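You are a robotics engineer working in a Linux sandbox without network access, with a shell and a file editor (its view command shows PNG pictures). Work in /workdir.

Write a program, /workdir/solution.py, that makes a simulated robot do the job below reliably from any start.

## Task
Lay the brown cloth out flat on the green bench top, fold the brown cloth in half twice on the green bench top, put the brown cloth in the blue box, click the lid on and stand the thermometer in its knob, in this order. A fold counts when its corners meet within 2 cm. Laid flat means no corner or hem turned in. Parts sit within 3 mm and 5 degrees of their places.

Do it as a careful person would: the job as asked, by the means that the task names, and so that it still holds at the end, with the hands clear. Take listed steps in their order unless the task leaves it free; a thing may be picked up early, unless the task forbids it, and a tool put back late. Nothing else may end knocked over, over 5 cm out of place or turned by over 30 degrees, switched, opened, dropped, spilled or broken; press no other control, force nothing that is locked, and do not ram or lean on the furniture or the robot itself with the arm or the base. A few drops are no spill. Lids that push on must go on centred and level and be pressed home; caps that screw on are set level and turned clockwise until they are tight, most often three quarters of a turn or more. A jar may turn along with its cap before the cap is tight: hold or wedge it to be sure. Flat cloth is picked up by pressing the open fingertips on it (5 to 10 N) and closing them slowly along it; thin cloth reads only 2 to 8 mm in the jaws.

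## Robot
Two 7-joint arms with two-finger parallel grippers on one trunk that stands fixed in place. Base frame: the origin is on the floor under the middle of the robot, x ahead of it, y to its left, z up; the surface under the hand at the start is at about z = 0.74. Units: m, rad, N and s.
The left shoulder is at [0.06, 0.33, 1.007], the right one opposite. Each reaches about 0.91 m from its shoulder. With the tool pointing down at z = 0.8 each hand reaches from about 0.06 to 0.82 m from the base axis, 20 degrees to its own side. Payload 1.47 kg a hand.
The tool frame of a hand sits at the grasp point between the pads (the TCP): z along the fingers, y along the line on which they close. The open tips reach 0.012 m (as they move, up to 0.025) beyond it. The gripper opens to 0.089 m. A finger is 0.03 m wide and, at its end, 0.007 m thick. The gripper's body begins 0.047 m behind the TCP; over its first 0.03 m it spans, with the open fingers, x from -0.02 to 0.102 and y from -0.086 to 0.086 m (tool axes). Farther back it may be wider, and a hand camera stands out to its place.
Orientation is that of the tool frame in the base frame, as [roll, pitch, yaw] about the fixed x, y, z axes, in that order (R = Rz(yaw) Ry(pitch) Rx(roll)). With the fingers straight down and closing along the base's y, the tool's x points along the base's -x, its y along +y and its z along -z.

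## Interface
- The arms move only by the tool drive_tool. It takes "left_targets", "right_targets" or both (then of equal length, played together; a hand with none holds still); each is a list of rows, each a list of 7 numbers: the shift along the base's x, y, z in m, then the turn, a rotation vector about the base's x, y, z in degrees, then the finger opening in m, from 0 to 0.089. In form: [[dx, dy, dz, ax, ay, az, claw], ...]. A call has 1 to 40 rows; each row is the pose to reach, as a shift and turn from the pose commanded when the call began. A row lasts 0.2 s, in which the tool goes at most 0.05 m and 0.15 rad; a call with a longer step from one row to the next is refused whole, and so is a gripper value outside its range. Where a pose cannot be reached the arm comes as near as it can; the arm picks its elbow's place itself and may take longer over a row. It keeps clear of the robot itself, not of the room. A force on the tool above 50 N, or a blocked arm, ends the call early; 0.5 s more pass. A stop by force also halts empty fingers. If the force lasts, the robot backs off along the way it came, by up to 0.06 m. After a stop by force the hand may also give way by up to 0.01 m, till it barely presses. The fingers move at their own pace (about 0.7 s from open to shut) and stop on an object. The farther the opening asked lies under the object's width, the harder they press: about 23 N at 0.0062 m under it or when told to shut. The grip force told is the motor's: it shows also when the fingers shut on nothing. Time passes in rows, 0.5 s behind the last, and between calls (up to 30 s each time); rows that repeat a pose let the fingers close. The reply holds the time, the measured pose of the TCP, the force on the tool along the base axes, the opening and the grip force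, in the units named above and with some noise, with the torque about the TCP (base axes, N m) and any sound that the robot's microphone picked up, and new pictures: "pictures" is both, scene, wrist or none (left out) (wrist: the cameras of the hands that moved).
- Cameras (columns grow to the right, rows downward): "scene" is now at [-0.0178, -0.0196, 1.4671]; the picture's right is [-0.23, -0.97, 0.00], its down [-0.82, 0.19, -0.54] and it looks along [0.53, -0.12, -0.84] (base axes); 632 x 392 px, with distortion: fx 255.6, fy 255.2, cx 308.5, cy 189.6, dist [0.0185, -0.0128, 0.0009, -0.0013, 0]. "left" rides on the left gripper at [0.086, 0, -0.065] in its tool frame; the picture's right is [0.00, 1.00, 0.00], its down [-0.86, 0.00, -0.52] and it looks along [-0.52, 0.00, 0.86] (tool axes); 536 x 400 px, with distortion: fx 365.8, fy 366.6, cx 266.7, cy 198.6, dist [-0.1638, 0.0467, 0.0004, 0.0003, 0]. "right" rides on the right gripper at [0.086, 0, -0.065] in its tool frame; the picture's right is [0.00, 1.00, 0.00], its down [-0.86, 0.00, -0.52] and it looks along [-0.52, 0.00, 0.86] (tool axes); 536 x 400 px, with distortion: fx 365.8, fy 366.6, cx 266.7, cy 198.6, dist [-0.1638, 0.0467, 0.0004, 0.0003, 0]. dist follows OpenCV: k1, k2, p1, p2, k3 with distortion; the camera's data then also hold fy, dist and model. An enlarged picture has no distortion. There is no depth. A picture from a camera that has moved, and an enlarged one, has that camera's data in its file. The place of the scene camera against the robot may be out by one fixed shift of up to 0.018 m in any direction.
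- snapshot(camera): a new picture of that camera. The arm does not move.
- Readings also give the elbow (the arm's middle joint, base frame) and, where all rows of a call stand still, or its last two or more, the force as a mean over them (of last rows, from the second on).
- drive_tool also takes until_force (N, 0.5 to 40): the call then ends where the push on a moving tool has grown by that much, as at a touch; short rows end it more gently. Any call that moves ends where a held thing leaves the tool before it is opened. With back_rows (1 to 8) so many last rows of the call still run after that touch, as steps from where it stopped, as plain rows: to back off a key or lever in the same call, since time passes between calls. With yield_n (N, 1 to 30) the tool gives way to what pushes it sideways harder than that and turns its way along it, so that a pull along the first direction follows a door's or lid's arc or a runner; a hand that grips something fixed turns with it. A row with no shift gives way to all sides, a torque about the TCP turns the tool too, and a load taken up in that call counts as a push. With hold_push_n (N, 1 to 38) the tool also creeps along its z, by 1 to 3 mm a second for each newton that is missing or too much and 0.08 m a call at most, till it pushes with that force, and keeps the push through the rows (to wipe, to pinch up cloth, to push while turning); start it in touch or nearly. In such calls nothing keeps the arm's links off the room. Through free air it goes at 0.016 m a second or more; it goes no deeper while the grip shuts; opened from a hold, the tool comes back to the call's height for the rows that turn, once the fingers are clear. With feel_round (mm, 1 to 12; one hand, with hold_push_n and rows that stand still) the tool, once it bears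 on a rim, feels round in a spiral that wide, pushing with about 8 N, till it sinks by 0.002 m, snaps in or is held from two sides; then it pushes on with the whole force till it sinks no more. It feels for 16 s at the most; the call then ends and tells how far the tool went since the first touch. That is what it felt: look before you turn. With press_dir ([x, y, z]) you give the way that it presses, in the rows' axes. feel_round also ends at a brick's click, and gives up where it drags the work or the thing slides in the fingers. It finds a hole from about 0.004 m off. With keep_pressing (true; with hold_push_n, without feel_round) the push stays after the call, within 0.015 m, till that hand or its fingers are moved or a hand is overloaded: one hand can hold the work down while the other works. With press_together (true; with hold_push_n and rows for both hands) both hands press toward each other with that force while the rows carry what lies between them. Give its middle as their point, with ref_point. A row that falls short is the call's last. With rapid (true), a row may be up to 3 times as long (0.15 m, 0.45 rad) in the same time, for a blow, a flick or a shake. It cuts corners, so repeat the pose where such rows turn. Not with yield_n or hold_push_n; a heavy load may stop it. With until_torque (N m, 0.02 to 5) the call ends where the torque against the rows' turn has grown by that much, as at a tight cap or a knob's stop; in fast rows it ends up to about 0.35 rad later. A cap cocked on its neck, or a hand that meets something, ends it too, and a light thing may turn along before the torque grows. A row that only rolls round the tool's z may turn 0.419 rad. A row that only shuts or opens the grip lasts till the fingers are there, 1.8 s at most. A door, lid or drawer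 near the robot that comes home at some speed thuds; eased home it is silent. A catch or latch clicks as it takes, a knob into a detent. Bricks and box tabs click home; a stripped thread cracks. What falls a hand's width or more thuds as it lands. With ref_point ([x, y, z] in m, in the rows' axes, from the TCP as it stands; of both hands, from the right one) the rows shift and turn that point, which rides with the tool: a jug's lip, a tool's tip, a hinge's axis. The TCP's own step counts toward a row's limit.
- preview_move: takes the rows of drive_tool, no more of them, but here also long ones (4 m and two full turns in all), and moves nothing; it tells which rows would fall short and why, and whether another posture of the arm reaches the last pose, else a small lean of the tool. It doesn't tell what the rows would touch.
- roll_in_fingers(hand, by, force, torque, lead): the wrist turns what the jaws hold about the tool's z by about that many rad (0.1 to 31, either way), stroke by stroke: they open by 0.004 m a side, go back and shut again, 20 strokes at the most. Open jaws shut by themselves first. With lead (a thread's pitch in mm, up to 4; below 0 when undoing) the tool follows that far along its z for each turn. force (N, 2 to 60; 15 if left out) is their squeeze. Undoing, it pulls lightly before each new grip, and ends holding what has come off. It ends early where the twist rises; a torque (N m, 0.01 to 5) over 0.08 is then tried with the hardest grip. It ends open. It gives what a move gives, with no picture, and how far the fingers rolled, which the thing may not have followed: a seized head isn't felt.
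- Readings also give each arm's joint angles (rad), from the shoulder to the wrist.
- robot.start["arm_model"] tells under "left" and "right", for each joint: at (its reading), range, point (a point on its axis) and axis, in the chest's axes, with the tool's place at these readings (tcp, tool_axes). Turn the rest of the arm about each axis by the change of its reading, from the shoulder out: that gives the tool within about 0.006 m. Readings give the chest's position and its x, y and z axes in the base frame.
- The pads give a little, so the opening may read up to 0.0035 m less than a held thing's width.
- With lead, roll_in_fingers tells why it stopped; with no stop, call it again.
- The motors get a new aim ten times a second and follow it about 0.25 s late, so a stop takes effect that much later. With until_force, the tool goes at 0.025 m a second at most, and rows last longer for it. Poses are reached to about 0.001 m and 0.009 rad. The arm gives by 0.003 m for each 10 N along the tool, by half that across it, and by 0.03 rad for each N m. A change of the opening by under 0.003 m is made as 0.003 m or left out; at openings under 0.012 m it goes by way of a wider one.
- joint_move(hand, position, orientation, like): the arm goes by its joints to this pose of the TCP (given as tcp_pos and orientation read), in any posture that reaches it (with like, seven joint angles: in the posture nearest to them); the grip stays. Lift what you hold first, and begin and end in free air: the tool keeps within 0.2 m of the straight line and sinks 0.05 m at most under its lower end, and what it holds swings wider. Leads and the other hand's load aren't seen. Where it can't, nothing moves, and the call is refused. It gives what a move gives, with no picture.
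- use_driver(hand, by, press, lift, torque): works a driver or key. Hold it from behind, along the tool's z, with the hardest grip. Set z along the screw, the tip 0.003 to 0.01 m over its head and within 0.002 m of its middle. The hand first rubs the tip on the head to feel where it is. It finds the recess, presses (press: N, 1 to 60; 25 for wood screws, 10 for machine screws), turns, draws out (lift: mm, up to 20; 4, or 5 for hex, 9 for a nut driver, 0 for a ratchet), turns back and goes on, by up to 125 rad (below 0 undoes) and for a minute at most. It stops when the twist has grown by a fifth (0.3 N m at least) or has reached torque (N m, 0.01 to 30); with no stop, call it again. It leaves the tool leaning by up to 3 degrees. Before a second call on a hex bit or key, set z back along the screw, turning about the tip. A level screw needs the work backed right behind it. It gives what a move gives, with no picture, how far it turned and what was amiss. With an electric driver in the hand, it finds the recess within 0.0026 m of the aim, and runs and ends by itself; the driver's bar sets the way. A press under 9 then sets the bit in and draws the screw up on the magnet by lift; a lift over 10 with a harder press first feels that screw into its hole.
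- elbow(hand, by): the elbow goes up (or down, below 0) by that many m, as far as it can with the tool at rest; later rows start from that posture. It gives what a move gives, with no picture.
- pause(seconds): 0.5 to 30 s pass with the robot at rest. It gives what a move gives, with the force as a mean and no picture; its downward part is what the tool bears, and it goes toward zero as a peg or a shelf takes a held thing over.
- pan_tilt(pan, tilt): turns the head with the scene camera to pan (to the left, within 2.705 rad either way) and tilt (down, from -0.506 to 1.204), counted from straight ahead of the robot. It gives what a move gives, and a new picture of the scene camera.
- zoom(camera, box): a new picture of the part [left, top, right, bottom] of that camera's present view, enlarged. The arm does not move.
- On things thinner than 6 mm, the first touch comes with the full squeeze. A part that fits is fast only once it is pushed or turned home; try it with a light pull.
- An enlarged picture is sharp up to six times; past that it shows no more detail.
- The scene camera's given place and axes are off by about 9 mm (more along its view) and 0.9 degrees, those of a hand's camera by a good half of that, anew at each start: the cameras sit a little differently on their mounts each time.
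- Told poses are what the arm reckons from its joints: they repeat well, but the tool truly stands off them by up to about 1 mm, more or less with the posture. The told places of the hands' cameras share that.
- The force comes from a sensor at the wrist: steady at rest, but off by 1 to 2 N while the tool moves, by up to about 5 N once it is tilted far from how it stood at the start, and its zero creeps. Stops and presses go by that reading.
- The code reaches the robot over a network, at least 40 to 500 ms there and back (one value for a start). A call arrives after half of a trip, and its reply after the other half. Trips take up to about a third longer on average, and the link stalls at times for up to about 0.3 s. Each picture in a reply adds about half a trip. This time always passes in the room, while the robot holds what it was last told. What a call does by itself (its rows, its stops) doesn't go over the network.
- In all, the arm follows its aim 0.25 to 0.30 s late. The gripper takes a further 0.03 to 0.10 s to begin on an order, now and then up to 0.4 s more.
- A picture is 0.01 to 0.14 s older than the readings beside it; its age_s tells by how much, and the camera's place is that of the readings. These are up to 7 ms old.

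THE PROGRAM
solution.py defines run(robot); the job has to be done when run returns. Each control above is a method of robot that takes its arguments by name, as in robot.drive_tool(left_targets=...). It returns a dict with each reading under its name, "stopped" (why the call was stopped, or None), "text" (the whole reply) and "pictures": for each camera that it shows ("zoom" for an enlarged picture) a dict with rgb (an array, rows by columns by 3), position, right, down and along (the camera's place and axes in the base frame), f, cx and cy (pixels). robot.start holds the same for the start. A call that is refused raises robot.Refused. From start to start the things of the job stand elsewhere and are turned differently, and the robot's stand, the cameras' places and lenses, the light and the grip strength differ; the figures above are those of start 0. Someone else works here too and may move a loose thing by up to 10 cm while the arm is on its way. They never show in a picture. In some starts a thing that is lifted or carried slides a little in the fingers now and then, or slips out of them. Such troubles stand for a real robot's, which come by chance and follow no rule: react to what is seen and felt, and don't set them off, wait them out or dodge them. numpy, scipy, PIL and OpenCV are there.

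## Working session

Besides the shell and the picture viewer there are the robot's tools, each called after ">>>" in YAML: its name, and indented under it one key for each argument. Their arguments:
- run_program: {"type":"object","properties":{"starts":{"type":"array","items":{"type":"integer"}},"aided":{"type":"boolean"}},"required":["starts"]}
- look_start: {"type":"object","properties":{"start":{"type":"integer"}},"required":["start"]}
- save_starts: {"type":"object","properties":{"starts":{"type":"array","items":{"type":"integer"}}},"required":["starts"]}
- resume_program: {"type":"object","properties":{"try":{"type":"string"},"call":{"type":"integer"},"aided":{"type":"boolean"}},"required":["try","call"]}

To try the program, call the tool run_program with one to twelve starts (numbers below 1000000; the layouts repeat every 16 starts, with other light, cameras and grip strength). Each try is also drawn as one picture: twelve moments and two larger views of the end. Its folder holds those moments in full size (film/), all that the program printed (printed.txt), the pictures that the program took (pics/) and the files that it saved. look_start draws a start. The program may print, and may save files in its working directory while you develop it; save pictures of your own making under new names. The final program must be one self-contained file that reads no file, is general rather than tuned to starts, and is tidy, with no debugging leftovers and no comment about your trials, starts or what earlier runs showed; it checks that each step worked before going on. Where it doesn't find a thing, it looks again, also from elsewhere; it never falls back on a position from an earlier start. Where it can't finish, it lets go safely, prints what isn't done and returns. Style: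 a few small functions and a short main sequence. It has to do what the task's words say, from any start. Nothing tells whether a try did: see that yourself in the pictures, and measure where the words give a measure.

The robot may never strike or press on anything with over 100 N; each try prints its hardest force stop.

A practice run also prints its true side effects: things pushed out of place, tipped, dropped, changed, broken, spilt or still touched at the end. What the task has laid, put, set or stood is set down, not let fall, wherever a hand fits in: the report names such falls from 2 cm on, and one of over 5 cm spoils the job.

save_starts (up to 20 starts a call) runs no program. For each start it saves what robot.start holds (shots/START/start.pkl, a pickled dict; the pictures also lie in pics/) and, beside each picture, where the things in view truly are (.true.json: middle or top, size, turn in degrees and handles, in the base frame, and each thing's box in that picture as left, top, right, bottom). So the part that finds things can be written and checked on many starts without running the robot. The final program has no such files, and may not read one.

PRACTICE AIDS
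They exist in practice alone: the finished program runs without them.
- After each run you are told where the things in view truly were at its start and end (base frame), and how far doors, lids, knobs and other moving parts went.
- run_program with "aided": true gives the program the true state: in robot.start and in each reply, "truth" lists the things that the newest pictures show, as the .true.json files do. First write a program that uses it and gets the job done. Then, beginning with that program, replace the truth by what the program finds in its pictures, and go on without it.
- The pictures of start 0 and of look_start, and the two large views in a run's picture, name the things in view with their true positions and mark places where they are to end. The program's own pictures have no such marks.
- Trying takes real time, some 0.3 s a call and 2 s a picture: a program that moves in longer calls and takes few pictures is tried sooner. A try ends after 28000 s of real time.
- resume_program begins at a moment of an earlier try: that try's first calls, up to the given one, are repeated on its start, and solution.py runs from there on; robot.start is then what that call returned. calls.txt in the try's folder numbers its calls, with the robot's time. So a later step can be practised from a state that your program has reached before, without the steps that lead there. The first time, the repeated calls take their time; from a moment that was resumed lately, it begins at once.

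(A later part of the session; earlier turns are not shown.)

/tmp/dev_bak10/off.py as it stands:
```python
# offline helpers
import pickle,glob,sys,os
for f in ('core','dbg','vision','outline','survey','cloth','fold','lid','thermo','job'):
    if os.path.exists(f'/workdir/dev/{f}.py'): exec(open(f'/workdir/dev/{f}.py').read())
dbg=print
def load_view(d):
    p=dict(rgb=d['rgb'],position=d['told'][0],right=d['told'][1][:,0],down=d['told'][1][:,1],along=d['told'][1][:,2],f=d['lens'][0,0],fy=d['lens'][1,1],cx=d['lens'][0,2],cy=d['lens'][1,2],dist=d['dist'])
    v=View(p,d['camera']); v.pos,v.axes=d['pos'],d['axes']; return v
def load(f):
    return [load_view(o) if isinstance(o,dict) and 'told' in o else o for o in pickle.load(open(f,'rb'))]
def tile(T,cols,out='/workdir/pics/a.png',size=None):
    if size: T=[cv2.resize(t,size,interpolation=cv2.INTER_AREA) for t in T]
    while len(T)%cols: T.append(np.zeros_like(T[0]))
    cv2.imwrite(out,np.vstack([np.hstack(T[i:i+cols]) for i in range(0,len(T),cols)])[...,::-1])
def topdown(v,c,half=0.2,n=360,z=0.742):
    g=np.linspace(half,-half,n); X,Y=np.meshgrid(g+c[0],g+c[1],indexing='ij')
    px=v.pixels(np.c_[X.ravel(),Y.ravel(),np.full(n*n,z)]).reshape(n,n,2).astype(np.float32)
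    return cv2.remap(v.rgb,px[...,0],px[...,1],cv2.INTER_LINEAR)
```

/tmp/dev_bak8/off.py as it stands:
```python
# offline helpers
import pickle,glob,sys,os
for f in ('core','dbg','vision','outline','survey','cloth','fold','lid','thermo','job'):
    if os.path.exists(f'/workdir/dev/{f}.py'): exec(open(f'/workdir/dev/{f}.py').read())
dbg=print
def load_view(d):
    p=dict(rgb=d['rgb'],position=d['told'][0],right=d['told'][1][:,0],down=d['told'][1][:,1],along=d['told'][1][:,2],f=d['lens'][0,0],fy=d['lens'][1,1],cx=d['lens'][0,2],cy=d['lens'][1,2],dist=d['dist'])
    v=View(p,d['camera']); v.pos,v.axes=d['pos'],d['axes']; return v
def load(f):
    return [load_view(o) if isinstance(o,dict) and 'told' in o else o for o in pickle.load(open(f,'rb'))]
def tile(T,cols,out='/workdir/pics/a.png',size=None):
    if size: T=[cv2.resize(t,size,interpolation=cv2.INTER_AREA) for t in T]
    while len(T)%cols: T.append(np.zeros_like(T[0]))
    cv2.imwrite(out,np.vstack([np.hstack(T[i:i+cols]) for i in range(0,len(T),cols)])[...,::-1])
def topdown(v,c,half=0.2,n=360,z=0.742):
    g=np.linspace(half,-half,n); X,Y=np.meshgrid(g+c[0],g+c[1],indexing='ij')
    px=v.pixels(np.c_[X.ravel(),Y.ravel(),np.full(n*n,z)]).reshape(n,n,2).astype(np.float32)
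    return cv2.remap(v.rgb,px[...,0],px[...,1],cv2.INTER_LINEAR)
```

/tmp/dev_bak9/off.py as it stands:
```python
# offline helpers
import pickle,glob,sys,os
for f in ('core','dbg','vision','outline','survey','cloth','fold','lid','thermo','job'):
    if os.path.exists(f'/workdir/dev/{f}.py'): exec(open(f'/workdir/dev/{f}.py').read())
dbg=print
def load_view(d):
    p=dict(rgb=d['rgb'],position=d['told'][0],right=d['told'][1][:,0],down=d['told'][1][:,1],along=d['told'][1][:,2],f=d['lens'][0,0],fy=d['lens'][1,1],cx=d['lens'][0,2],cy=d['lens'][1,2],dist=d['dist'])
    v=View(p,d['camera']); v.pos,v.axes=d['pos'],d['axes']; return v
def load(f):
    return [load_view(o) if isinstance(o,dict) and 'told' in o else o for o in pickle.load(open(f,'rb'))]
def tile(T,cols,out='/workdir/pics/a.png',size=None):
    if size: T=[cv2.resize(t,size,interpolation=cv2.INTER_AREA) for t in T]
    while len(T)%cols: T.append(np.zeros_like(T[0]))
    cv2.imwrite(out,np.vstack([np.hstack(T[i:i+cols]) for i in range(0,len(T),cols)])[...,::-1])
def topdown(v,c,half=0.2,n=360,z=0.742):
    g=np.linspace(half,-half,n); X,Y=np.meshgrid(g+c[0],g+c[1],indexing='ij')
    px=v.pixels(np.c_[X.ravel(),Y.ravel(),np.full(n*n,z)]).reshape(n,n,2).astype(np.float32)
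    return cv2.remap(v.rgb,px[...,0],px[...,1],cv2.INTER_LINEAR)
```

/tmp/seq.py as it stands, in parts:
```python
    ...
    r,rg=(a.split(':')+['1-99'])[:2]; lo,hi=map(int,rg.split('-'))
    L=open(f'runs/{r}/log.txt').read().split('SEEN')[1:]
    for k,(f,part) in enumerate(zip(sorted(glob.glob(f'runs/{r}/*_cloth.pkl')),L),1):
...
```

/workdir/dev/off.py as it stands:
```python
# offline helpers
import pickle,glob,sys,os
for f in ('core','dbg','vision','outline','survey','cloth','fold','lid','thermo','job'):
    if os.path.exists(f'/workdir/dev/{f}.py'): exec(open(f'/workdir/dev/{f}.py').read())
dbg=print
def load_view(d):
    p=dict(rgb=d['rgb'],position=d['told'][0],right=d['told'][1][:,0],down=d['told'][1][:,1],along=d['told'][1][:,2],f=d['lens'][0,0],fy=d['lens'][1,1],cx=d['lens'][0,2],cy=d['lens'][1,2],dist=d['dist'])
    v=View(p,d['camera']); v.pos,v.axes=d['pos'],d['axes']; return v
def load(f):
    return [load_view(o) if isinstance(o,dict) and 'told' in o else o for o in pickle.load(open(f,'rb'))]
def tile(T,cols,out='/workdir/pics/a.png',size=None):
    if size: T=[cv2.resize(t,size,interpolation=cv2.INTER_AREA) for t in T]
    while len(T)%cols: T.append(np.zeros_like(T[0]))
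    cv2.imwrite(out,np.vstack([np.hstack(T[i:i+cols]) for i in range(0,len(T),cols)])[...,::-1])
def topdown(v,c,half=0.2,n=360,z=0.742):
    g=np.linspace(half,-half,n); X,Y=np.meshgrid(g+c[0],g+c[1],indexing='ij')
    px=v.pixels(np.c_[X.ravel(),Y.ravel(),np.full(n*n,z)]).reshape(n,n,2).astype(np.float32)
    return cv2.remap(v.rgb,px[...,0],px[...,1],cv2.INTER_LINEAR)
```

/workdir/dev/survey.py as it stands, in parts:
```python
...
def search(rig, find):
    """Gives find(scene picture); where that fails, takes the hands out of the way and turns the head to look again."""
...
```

```bash
cd /workdir; grep -H FAILED runs/053_*/log.txt | cut -c1-150 | sed 's#runs/##;s#/log.txt##'; python3 folds.py 053; for d in runs/053_*; do grep -E "TEST|LEFT" $d/log.txt | tr -s ' \n' ' ' | sed 's/ TEST (/\n(/g'; echo; done; ROWS=1 python3 /tmp/seq.py 11 175 $(for s in 0 1 2 3 4 5 6 7 12 13 14 15; do echo 053_start$s:1-11; done) | grep -v tucked
```

```text
053_start0:FAILED the cloth has slipped out of the fingers
053_start0:FAILED a ply stays on the bench
053_start0:FAILED the cloth does not come out neat
053_start1:FAILED a move was cut short: stopped in row 5 (left hand): the held thing left the tool; the commanded pose is now the measure
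053_start1:FAILED a move was cut short: stopped in row 12 (left hand): the held thing left the tool; the commanded pose is now the measur
053_start1:FAILED the cloth does not come out neat
053_start12:FAILED a move was cut short: stopped in row 24 (left hand): the held thing left the tool; the commanded pose is now the measu
053_start12:FAILED the right hand fell short of its aim
053_start12:FAILED the right hand fell short of its aim
053_start12:FAILED the right hand fell short of its aim
053_start12:FAILED the right hand fell short of its aim
053_start12:FAILED the right hand fell short of its aim
053_start12:FAILED the right hand fell short of its aim
053_start12:FAILED the right hand fell short of its aim
053_start12:FAILED the cloth does not come out neat
053_start13:FAILED the cloth does not come out neat
053_start14:FAILED a ply stays on the bench
053_start14:FAILED the cloth does not come out neat
053_start15:FAILED the cloth does not come out neat
053_start2:FAILED the right hand fell short of its aim
053_start2:FAILED the right hand fell short of its aim
053_start2:FAILED the right hand fell short of its aim
053_start2:FAILED the right hand fell short of its aim
053_start2:FAILED the right hand fell short of its aim
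053_start2:FAILED the right hand fell short of its aim
053_start2:FAILED the right hand fell short of its aim
053_start2:FAILED the right hand fell short of its aim
053_start2:FAILED the right hand fell short of its aim
053_start2:FAILED the right hand fell short of its aim
053_start2:FAILED the right hand fell short of its aim
053_start2:FAILED the cloth does not come out neat
053_start4:FAILED the knob does not look as it should
053_start4:FAILED the fingers do not catch the cloth
053_start4:FAILED the fingers do not catch the cloth
053_start5:FAILED the cloth does not come out neat
053_start7:FAILED the thing to be taken has moved
053_start7:FAILED the cloth does not come out neat
053_0   fold1 2.7/3.0 2.7/2.7>None  top-bottom (near,far): out   3   2 along   9   7  z   2   8   0   3  3D  11   8
053_0   fold2 2.3/4.6 2.3/2.3 FAILED>None  x 162 158 -156 -164 | y   5  -3  -3   1 | z   0  11   8   2  3D 326 2D 326 {grip=far
053_2   fold1 2.4/2.4 2.4/2.4>None  top-bottom (near,far): out   7   9 along  -9  -7  z   0   3   0   0  3D  12  12
053_2   fold2 FAILED>None  x 167 158 -168 -158 | y   6  -2  -4   1 | z   0   0   3   0  3D 335 2D 335 {grip=far
053_2   fold2 FAILED>None  x 167 158 -168 -158 | y   6  -2  -4   1 | z   0   0   3   0  3D 335 2D 335 {grip=far
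053_2   fold2 FAILED>None  x 167 158 -168 -158 | y   6  -2  -4   1 | z   0   0   3   0  3D 335 2D 335 {grip=far
053_2   fold2 FAILED>None  x 167 158 -168 -158 | y   6  -2  -4   1 | z   0   0   3   0  3D 335 2D 335 {grip=far
053_2   fold2 FAILED>None  x 167 158 -168 -158 | y   6  -2  -4   1 | z   0   0   3   0  3D 335 2D 335 {grip=far
053_2   fold2 FAILED>None  x 167 158 -168 -158 | y   6  -2  -4   1 | z   0   0   3   0  3D 335 2D 335 {grip=far
053_2   fold2 FAILED>None  x 167 158 -168 -158 | y   6  -2  -4   1 | z   0   0   3   0  3D 335 2D 335 {grip=far
053_2   fold2 FAILED>None  x 167 158 -168 -158 | y   6  -2  -4   1 | z   0   0   3   0  3D 335 2D 335 {grip=far
053_2   fold2 FAILED>None  x 167 158 -168 -158 | y   6  -2  -4   1 | z   0   0   3   0  3D 335 2D 335 {grip=far
053_2   fold2 FAILED>None  x 167 158 -168 -158 | y   6  -2  -4   1 | z   0   0   3   0  3D 335 2D 335 {grip=far
053_3   fold1 1.9/5.3 1.9/2.5>None  top-bottom (near,far): out   5   9 along  -6  -9  z   2   6   0   3  3D   9  13
053_3   fold2 3.7/3.1 3.7/2.8>None  x   5   2  -6  -0 | y   4  -0  -4   0 | z   6   4   4   0  3D 13 2D 13 {grip=left
053_3   miss  7.1 4.0>None  x   2  -0  -4   2 | y   3  -1  -0  -1 | z   6   5   4   0  3D 7 2D 6 {test=True
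053_4   fold1 5.6/2.3 2.3/2.3>None  top-bottom (near,far): out   9   5 along  -4  -1  z   0   1   0   2  3D   9   6
053_4   fold2 2.0/4.8 2.0/1.6 FAILED>None  x 163 158 -163 -158 | y   2  -2  -4   4 | z   0   4   2   0  3D 326 2D 326 {grip=far
053_4   fold2 3.2/4.0 2.9/1.6 FAILED>None  x 167 155 -163 -159 | y   7   1  -7  -0 | z   0   8   1   0  3D 330 2D 330 {grip=far
053_4   fold2 2.9/2.3 2.9/2.3>None  x  -1  -6   1   6 | y   5   6 -10  -2 | z   8   4   3   0  3D 17 2D 17 {grip=far
053_4   miss  4.4 4.0>None  x  -4  -6   4   5 | y   3   5  -4  -5 | z  12   0   9   0  3D 17 2D 15 {test=True
053_6   fold1 2.6/2.6 2.6/2.6>None  top-bottom (near,far): out   8  11 along  -3   1  z   0   0   0   6  3D   8  13
053_6   fold2 2.6/5.8 2.6/2.6>None  x   8  -1  -5  -1 | y   8  -2  -6  -0 | z  16   3   1   0  3D 25 2D 20 {grip=far
053_6   miss  6.1 3.5>None  x   5  -1  -2  -1 | y   7  -2  -4  -1 | z  20   7   5   0  3D 22 2D 13 {test=True
053_12  fold1 2.3/4.7 2.3/2.3>None  top-bottom (near,far): out   7  -1 along   3   7  z   0   7   0   7  3D  10  10
053_12  fold2 FAILED>None  x 157 164 -160 -162 | y   0   0  -4   3 | z   0   7   7   0  3D 326 2D 326 {grip=far
053_12  fold2 FAILED>None  x 157 164 -160 -162 | y   0   0  -4   3 | z   0   7   7   0  3D 326 2D 326 {grip=far
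053_12  fold2 FAILED>None  x 157 164 -160 -162 | y   0   0  -4   3 | z   0   7   7   0  3D 326 2D 326 {grip=far
053_12  fold2 FAILED>None  x 157 164 -160 -162 | y   0   0  -4   3 | z   0   7   7   0  3D 326 2D 326 {grip=far
053_12  fold2 FAILED>None  x 157 164 -160 -162 | y   0   0  -4   3 | z   0   7   7   0  3D 326 2D 326 {grip=far
053_12  fold2 FAILED>None  x 157 164 -160 -162 | y   0   0  -4   3 | z   0   7   7   0  3D 326 2D 326 {grip=far
053_14  fold1 6.0/3.6 2.4/2.4>None  top-bottom (near,far): out   4   3 along  10   1  z   0   5   0  11  3D  12  11
053_14  fold2 2.4/8.3 2.4/2.4 FAILED>None  x 161 149 -150 -159 | y   8  -4  -4   2 | z   0  11   5   0  3D 320 2D 320 {grip=far
053_14  fold2 4.8/3.6 2.7/3.2>None  x  11   1  -3 -10 | y   0  -9   1   7 | z  17   5   1   0  3D 28 2D 22 {grip=far
053_15  fold1 4.0/2.4 2.4/2.4>None  top-bottom (near,far): out   6   1 along   3   3  z   0   5   0  10  3D   8  11
053_15  fold2 6.4/2.0 6.4/2.0>None  x  74 -26 -22 -26 | y  72 -20 -29 -23 | z   4   5   1   0  3D 140 2D 140 {grip=left
 LEFT left 0.00 LEFT right 0.25 



 LEFT left 0.00 LEFT right 0.65 LEFT left 0.00 LEFT right 0.00 
 LEFT left 0.00 LEFT right 0.04 

 LEFT left 0.00 LEFT right 0.00
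(0.02, 5, 0, 15) 180 0.055 LEFT right 0.87 TESTW 0.004
(0.03, 2, 0, 20) -90 -0.02 LEFT right 0.93 TESTW 0.0037
(0.03, 6, -4, 15) 180 0.018 LEFT right 0.00 TESTW 0.0037
(0.03, 4, 0, 8) -90 0.02 LEFT right 0.90 TESTW 0.0112
(0.03, 4, 0, 20) 180 -0.02 LEFT right 1.00 TESTW 0.004
(0.045, 4, 0, 12) -90 -0.06 LEFT right 0.00 TESTW 0.0047 LEFT right 0.00 
 LEFT left 0.00 LEFT right 0.00
(0.03, 2, 0, 20) 180 0.055 LEFT right 0.45 TESTW 0.004
(0.03, 6, -4, 15) -90 -0.02 LEFT right 1.00 TESTW 0.0036
(0.03, 4, 0, 8) 180 0.018 LEFT right 1.00 TESTW 0.0036
(0.03, 4, 0, 20) -90 0.02 LEFT right 0.06 TESTW 0.0044
(0.045, 4, 0, 12) 180 -0.02 LEFT right 0.00 TESTW 0.0068
(0.02, 5, 0, 15) -90 -0.06 LEFT right 1.00 TESTW 0.0036 LEFT right 0.00 

 LEFT left 0.00 LEFT right 0.00
(0.03, 4, 0, 8) 180 0.055 LEFT right 0.98 TESTW 0.0035
(0.03, 4, 0, 20) -90 -0.02 LEFT right 0.16 TESTW 0.0045
(0.045, 4, 0, 12) 180 0.018 LEFT right 0.00 TESTW 0.0038
(0.02, 5, 0, 15) -90 0.02 LEFT right 0.97 TESTW 0.0032
(0.03, 2, 0, 20) 180 -0.02 LEFT right 1.00 TESTW 0.0035
(0.03, 6, -4, 15) -90 -0.06 LEFT right 0.00 TESTW 0.0102 LEFT right 0.00 
```

View /workdir/pics/a.png

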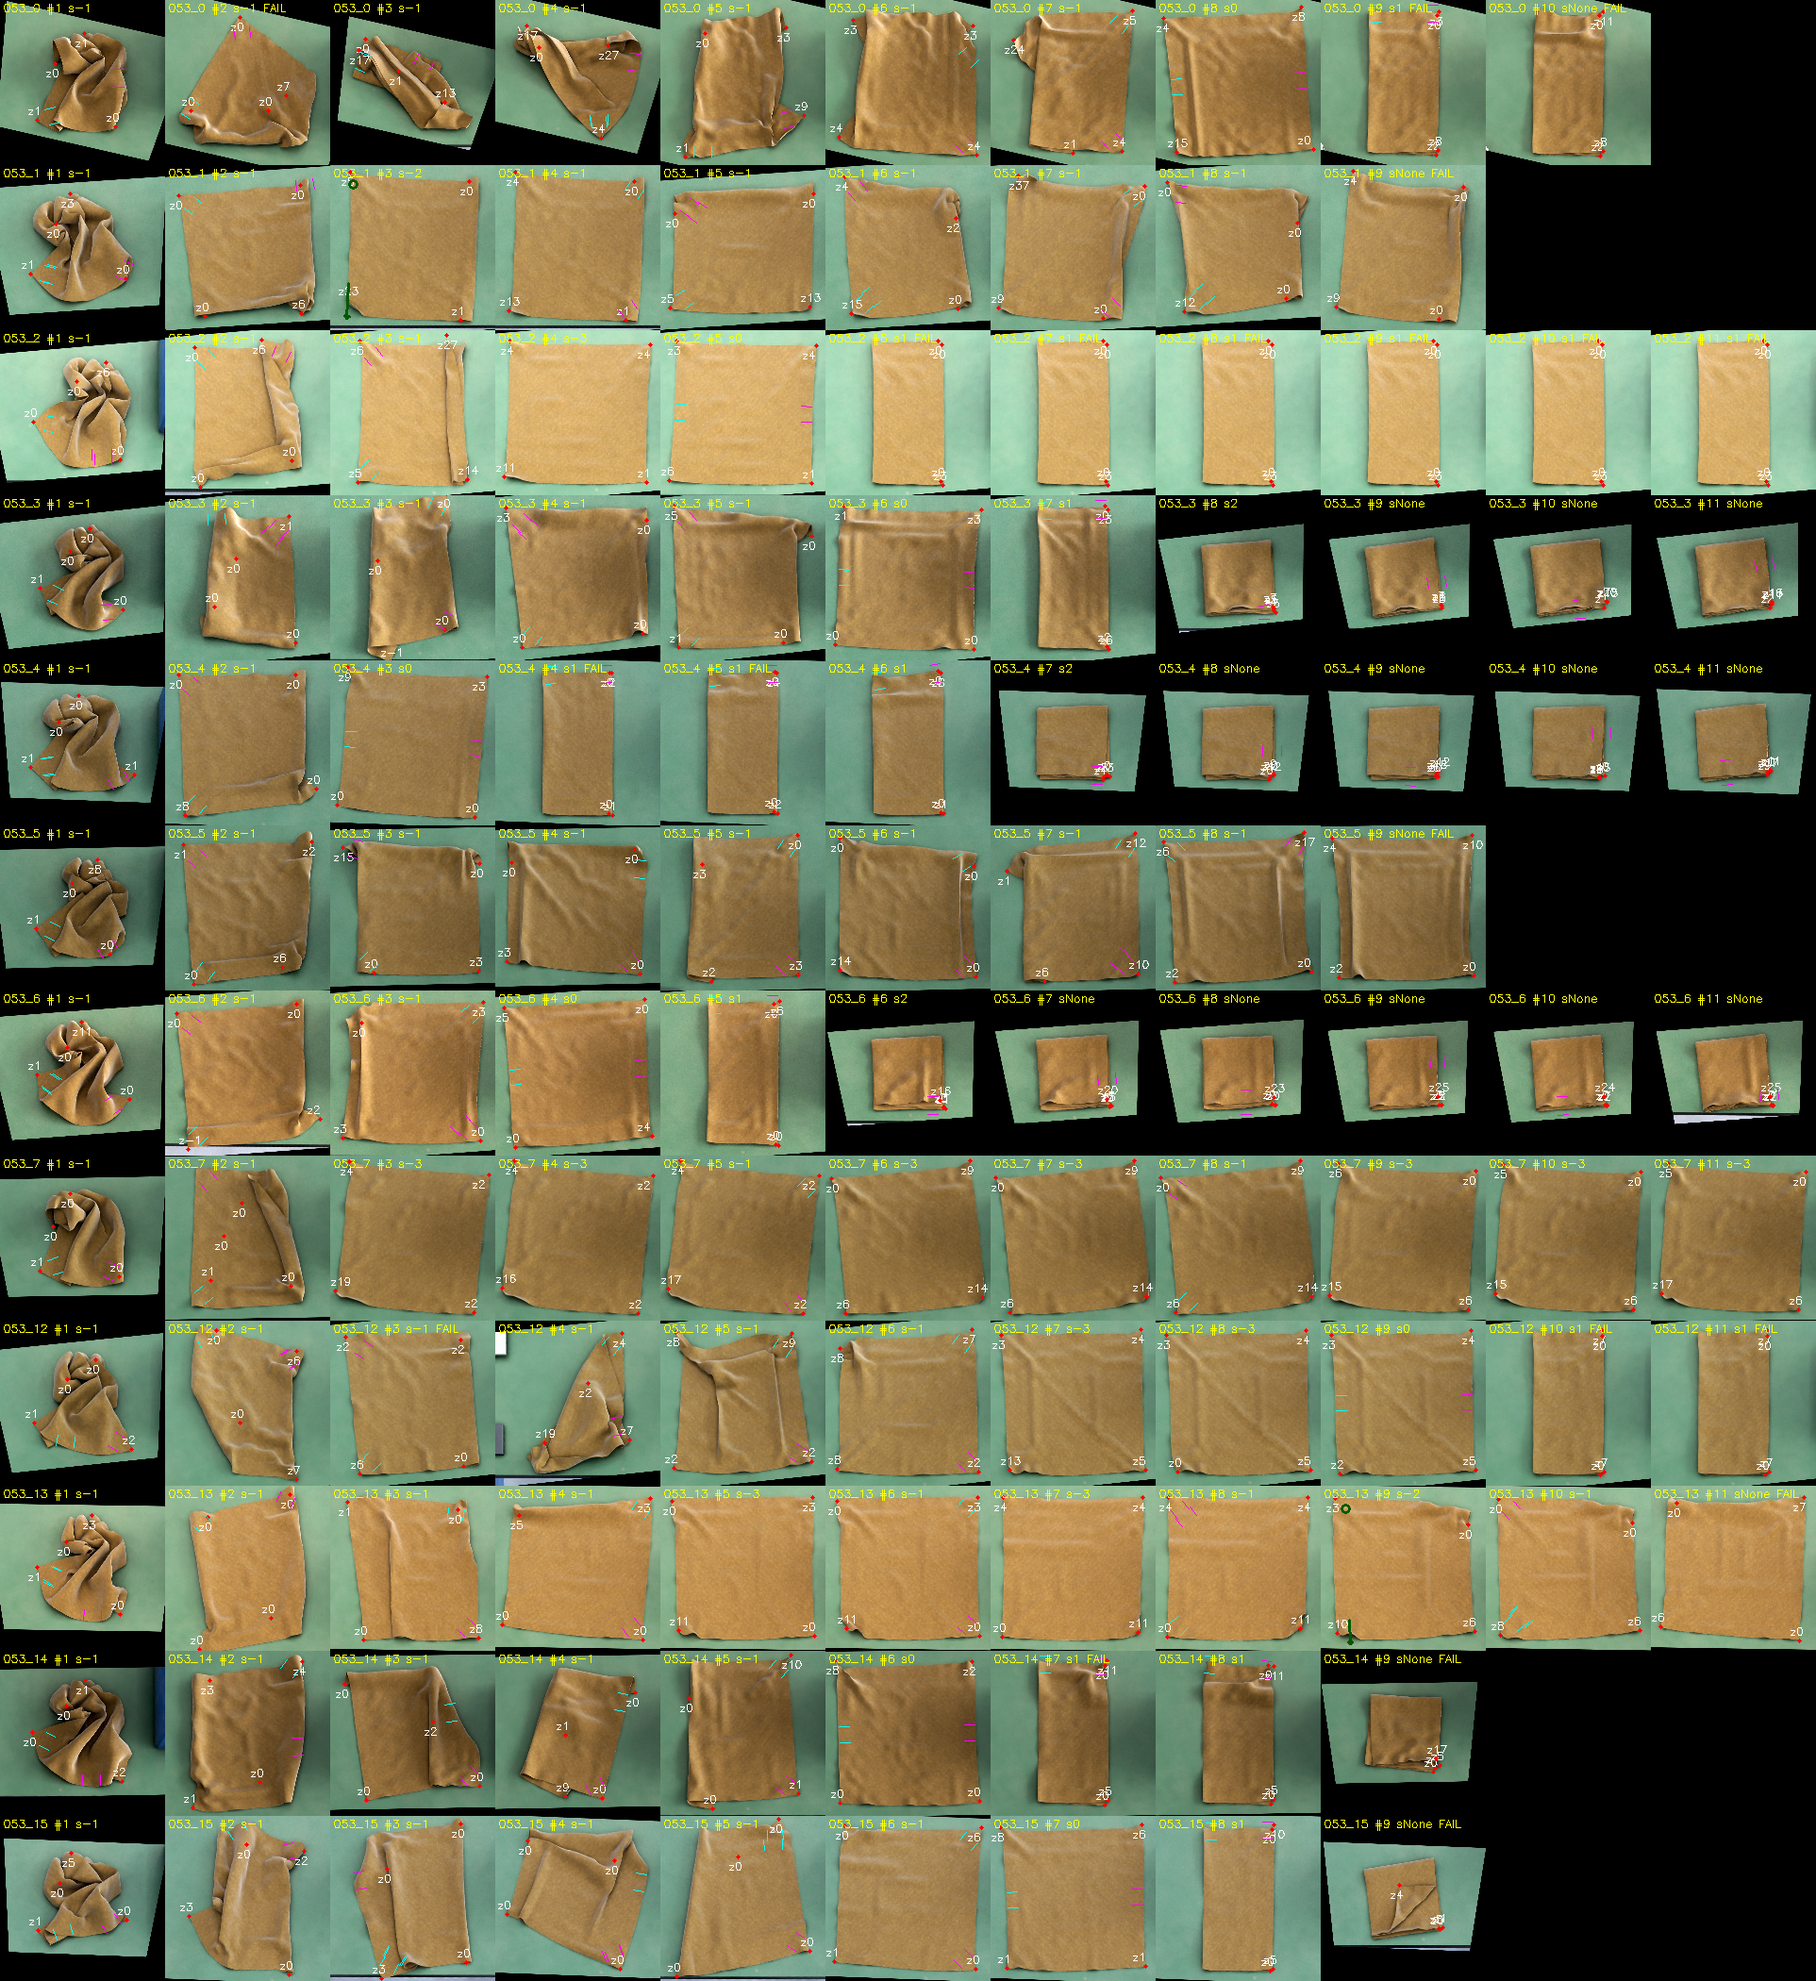

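```bash
cd /workdir && cat > /tmp/callpics.py <<'E'
# callpics.py run regex cam [a:b] : picture files of the calls whose log line matches
import sys,glob,re,json
d='/workdir/runs/'+sys.argv[1]
calls=[(int(m[1]),float(m[2])) for l in open(d+'/log.txt') if (m:=re.match(r'\[(\d+)\] .*? t=([\d.]+)',l)) and re.search(sys.argv[2],l)]
import os
fs=sorted(glob.glob(d+'/pics/*_'+sys.argv[3]+'.json'))
J=[(f,json.load(open(f))) for f in fs]
if len(sys.argv)>5: print(J[0][1].keys())
out=[]
for n,t in calls:
    out+=[f[:-4]+'png' for f,j in J if abs(j.get('time_s',-9)-t)<0.2]
a,b=map(int,sys.argv[4].split(':')) if len(sys.argv)>4 else (0,0)
print(' '.join(out[a:b if b else None]))
E
python3 /tmp/callpics.py 053_start1 'through<' scene 0:3 x; cat runs/053_start1/pics/$(ls runs/053_start1/pics | grep json | tail -1) | head -30 | tr -d ' \n'; head -5 runs/053_start1/calls.txt; sed -n 100,104p runs/053_start1/calls.txt | cut -c1-200
```

```text
dict_keys(['position', 'right', 'down', 'along', 'f', 'cx', 'cy', 'fy', 'dist', 'model', 'age_s'])

{"position":[-0.0081,0.005,1.4752],"right":[0.0527,-0.9986,0.0],"down":[-0.787,-0.0415,-0.6156],"along":[0.6148,0.0324,-0.7881],"f":1057.0,"cx":409.2,"cy":139.2,"age_s":0.096}1 5.0 s joint_move
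2 7.7 s joint_move
3 7.9 s snapshot
4 8.2 s snapshot
5 8.5 s zoom
100 170.4 s drive_tool
101 176.4 s drive_tool
102 178.8 s drive_tool
103 182.7 s drive_tool
104 184.6 s drive_tool
```

```bash
cd /workdir && ls && wc -l dev/*.py && cat dev/core.py
```

```text
crop.py
dev
dig.py
ex.sh
folds.py
lg.sh
mk.sh
mont.py
pics
runs
shots
solution.py
st.sh
start0
tops.py
    37 dev/_e.py
   458 dev/cloth.py
   139 dev/cloth_old.py
   212 dev/core.py
    45 dev/dbg.py
    25 dev/e1.py
    12 dev/e10.py
     9 dev/e11.py
    23 dev/e12.py
    26 dev/e13.py
    36 dev/e14.py
     6 dev/e15.py
    11 dev/e16.py
    24 dev/e17.py
    26 dev/e18.py
    22 dev/e19.py
    30 dev/e2.py
    22 dev/e3.py
    33 dev/e4.py
    23 dev/e5.py
    27 dev/e6.py
    27 dev/e7.py
    20 dev/e8.py
    40 dev/e9.py
    90 dev/fold.py
   141 dev/job.py
    33 dev/kin.py
    67 dev/lib0.py
   141 dev/lid.py
    11 dev/m1.py
    11 dev/m2.py
    37 dev/m3.py
    18 dev/off.py
   106 dev/outline.py
   132 dev/survey.py
    29 dev/t_cal.py
    30 dev/t_cal2.py
    13 dev/t_tips.py
   167 dev/thermo.py
   145 dev/vision.py
    17 dev/x1.py
  2521 total
import contextlib
import itertools
import re
import cv2
import numpy as np
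from types import SimpleNamespace
from scipy.ndimage import gaussian_filter1d, maximum_filter1d
from scipy.optimize import least_squares
from scipy.spatial.transform import Rotation as Rot

BENCH = 0.74
SIDE = {"left": 1, "right": -1}          # the sign of y on each hand's own side
SHOULDER = {hand: np.array([0.06, 0.33 * sign]) for hand, sign in SIDE.items()}
OPEN = 0.089
UP = np.array([0, 0, 1.0])
HOME_JOINTS = [0.6, -0.75, -0.6, 2.15, -0.4, 1.6, -1.5]
DOWN = Rot.from_euler("xyz", [np.pi, 0, np.pi])


class Failed(Exception):
    """A step could not be done."""


def unit(v):
    return np.asarray(v, float) / np.linalg.norm(v)


def heading(v):
    return np.degrees(np.arctan2(v[1], v[0]))


def direction(angle):
    return np.array([np.cos(np.radians(angle)), np.sin(np.radians(angle))])


def across(v):
    return np.array([-v[1], v[0]])


def wrapped(angle, period=360):
    return (angle + period / 2) % period - period / 2


def at(xy, z):
    return np.array([xy[0], xy[1], z], float)


# ------------------------------------------------------------------ motion

class Pose:
    """A hand's place, yaw (0: camera toward the robot), lean of the fingers (degrees along x, y) and opening."""

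    def __init__(self, pos, yaw, lean=(0, 0), grip=OPEN):
        self.pos, self.yaw, self.lean, self.grip = np.array(pos, float), yaw, np.array(lean, float), grip

    def but(self, **changes):
        return Pose(**{**vars(self), **changes})

    def moved(self, shift, **changes):
        return self.but(pos=self.pos + shift, **changes)

    def toward(self, other, part):
        return Pose(**{k: v + part * (vars(other)[k] - v) for k, v in vars(self).items()})

    @property
    def rot(self):
        swing = Rot.from_rotvec([self.lean[1], -self.lean[0], 0], degrees=True)
        return swing * Rot.from_euler("z", self.yaw, degrees=True) * DOWN

    def point(self, local):
        """Where a point given in the tool's axes is."""
        return self.pos + self.rot.apply(local)

    def placing(self, local, goal):
        """This pose shifted so that a point given in the tool's axes is at the goal."""
        return self.moved(goal - self.point(local))


def leaning(point, yaw, lean, grip, depth):
    """The pose with this point so far beyond the TCP, the fingers leaning by so much toward the camera's side."""
    return Pose(point, yaw, lean * direction(yaw + 180), grip).placing([0, 0, depth], point)


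def wrist_yaw(hand, yaw):
    """The same yaw, within the range through which this wrist turns freely."""
    middle = 150 * SIDE[hand]
    return wrapped(yaw - middle) + middle


def stretch_of(hand, point):
    return np.linalg.norm(point[:2] - SHOULDER[hand])


def reach_lean(hand, point):
    """How far the fingers must point away from the shoulder to reach a point."""
    upright = 0.69 - 2.0 * max(point[2] - 0.9, 0) ** 2
    return unit(point[:2] - SHOULDER[hand]) * np.clip((stretch_of(hand, point) - upright) / 0.0038, 0, 45)


def above(hand, pose):
    """The pose from which the hand comes down to this one."""
    pos = at(pose.pos, max(pose.pos[2], 0.925))
    return pose.but(pos=pos, lean=max(pose.lean, reach_lean(hand, pos), key=np.linalg.norm))


def pose_of(hand, pos, rot, grip=OPEN):
    z = rot.apply([0, 0, 1])
    lean = z[:2] / max(np.linalg.norm(z[:2]), 1e-9) * np.degrees(np.arctan2(np.linalg.norm(z[:2]), -z[2]))
    twist = Pose(pos, 0, lean).rot.inv() * rot
    return Pose(pos, wrist_yaw(hand, -np.degrees(twist.as_rotvec()[2])), lean, grip)


class Rig:
    """Moves the hands through absolute poses, takes pictures and keeps the newest readings."""

    def __init__(self, robot):
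        self.robot, self.last, self.sounds = robot, robot.start, []
        self.grip = {hand: OPEN for hand in SIDE}
        self.mounts = {camera: np.zeros(6) for camera in ("left", "right", "scene")}

    def call(self, name, **args):
        self.last = {**self.last, **getattr(self.robot, name)(**args)}
        self.sounds += [line for line in self.last["text"].splitlines() if line.startswith("heard")]
        dbg_call(self, name, args)  #DBG
        return self.last

    def pose(self, hand):
        rot = Rot.from_euler("xyz", self.last[hand + "_orientation"])
        return pose_of(hand, self.last[hand + "_tcp_pos"], rot, self.grip[hand])

    def force(self, hand):
        return np.array(self.last[hand + "_contact_force"], float)

    def width(self, hand):
        return self.last[hand + "_grip_width"]

    def steps(self, paths, step, turn):
        """Cuts equally long lists of poses, one for each hand, into short steps; the present poses come first."""
        paths = {h: [self.pose(h)] + (p if isinstance(p, list) else [p]) for h, p in paths.items()}
        steps = [{h: p[0] for h, p in paths.items()}]
        for k in range(1, len(next(iter(paths.values())))):
            legs = {h: (p[k - 1], p[k]) for h, p in paths.items()}
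            count = int(max(1 + max(np.linalg.norm(b.pos - a.pos) / step,
                                    np.radians(abs(b.yaw - a.yaw) + np.linalg.norm(b.lean - a.lean)) / turn)
                            for a, b in legs.values()))
            steps += [{h: a.toward(b, (i + 1) / count) for h, (a, b) in legs.items()} for i in range(count)]
        return steps

    def targets(self, steps):
        return {h + "_targets": [self.row(origin, s[h]) for s in steps[1:]] for h, origin in steps[0].items()}

    def move(self, paths, step=0.04, turn=0.14, rest=0, **options):
        """Moves the hands through their poses, also past one that they only just miss; gives the reason if it is stopped."""
        steps = self.steps(paths, step, turn)
        steps += steps[-1:] * rest
        while len(steps) > 1:
            self.grip.update({h: p.grip for h, p in steps[:41][-1].items()})
            reply = self.call("drive_tool", **self.targets(steps[:41]), **options)
            short = re.search(r"row (\d+): .* short by ([\d.]+) m", reply["text"])
            left = steps[1 + (int(short[1]) if short else 40):]
            if reply["stopped"] or not left or short and float(short[2]) > 0.015:
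                break
            steps = self.steps({h: [s[h] for s in left] for h in paths}, step, turn)
        return self.last["stopped"]

    def reaches(self, paths):
        """Whether the arms could follow these paths."""
        text = self.robot.preview_move(**self.targets(self.steps(paths, 0.15, 0.8)))["text"]
        dbg("   PREVIEW", text[:300].replace("\n", " "))  #DBG
        return all(float(short) < 0.004 for short in re.findall(r"short by ([\d.]+) m", text))

    @staticmethod
    def row(origin, pose):
        turn = (pose.rot * origin.rot.inv()).as_rotvec(degrees=True)
        return [float(v) for v in (*(pose.pos - origin.pos), *turn, np.clip(pose.grip, 0, OPEN))]

    def home(self, hand):
        return Pose([0.35, 0.44 * SIDE[hand], 1.1], 90 * SIDE[hand])

    def reset_posture(self, hand):
        goal = self.home(hand)
        with contextlib.suppress(self.robot.Refused):
            self.call("joint_move", hand=hand, position=goal.pos.tolist(),
                      orientation=goal.rot.as_euler("xyz").tolist(), like=HOME_JOINTS)

    def look(self, camera):
        return View(self.call("snapshot", camera=camera)["pictures"][camera], camera, self.mounts[camera])

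    def zoom(self, view, points):
        """An enlarged picture of the part of a present view that shows these points."""
        pixels, size = view.pixels(points), view.rgb.shape[1::-1]
        low, high = np.clip(pixels.min(0), 0, np.subtract(size, 40)), np.clip(pixels.max(0), 40, size)
        picture = self.call("zoom", camera=view.camera, box=[int(v) for v in (*low, *high)])["pictures"]["zoom"]
        return View(picture, view.camera, self.mounts[view.camera])

    def go(self, paths, **options):
        """A move that has to arrive."""
        if self.move(paths, **options):
            raise Failed("a move was cut short: " + self.last["stopped"])
        for hand, path in paths.items():
            if np.linalg.norm(self.pose(hand).pos - (path[-1] if isinstance(path, list) else path).pos) > 0.018:
                raise Failed("the %s hand fell short of its aim" % hand)

    def park(self, *hands):
        """Raises the hands and takes them out of the scene camera's view, in their home posture."""
        hands = hands or SIDE
        self.move({h: [above(h, self.pose(h)), self.home(h)] for h in hands}, step=0.048)
        for hand in hands:
            if np.linalg.norm(self.pose(hand).pos - self.home(hand).pos) > 0.02:
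                self.move({hand: [above(hand, self.pose(hand)), self.home(hand)]})
            if np.abs(np.subtract(self.last[hand + "_joint angles"], HOME_JOINTS)).max() > 0.3:
                self.reset_posture(hand)
```

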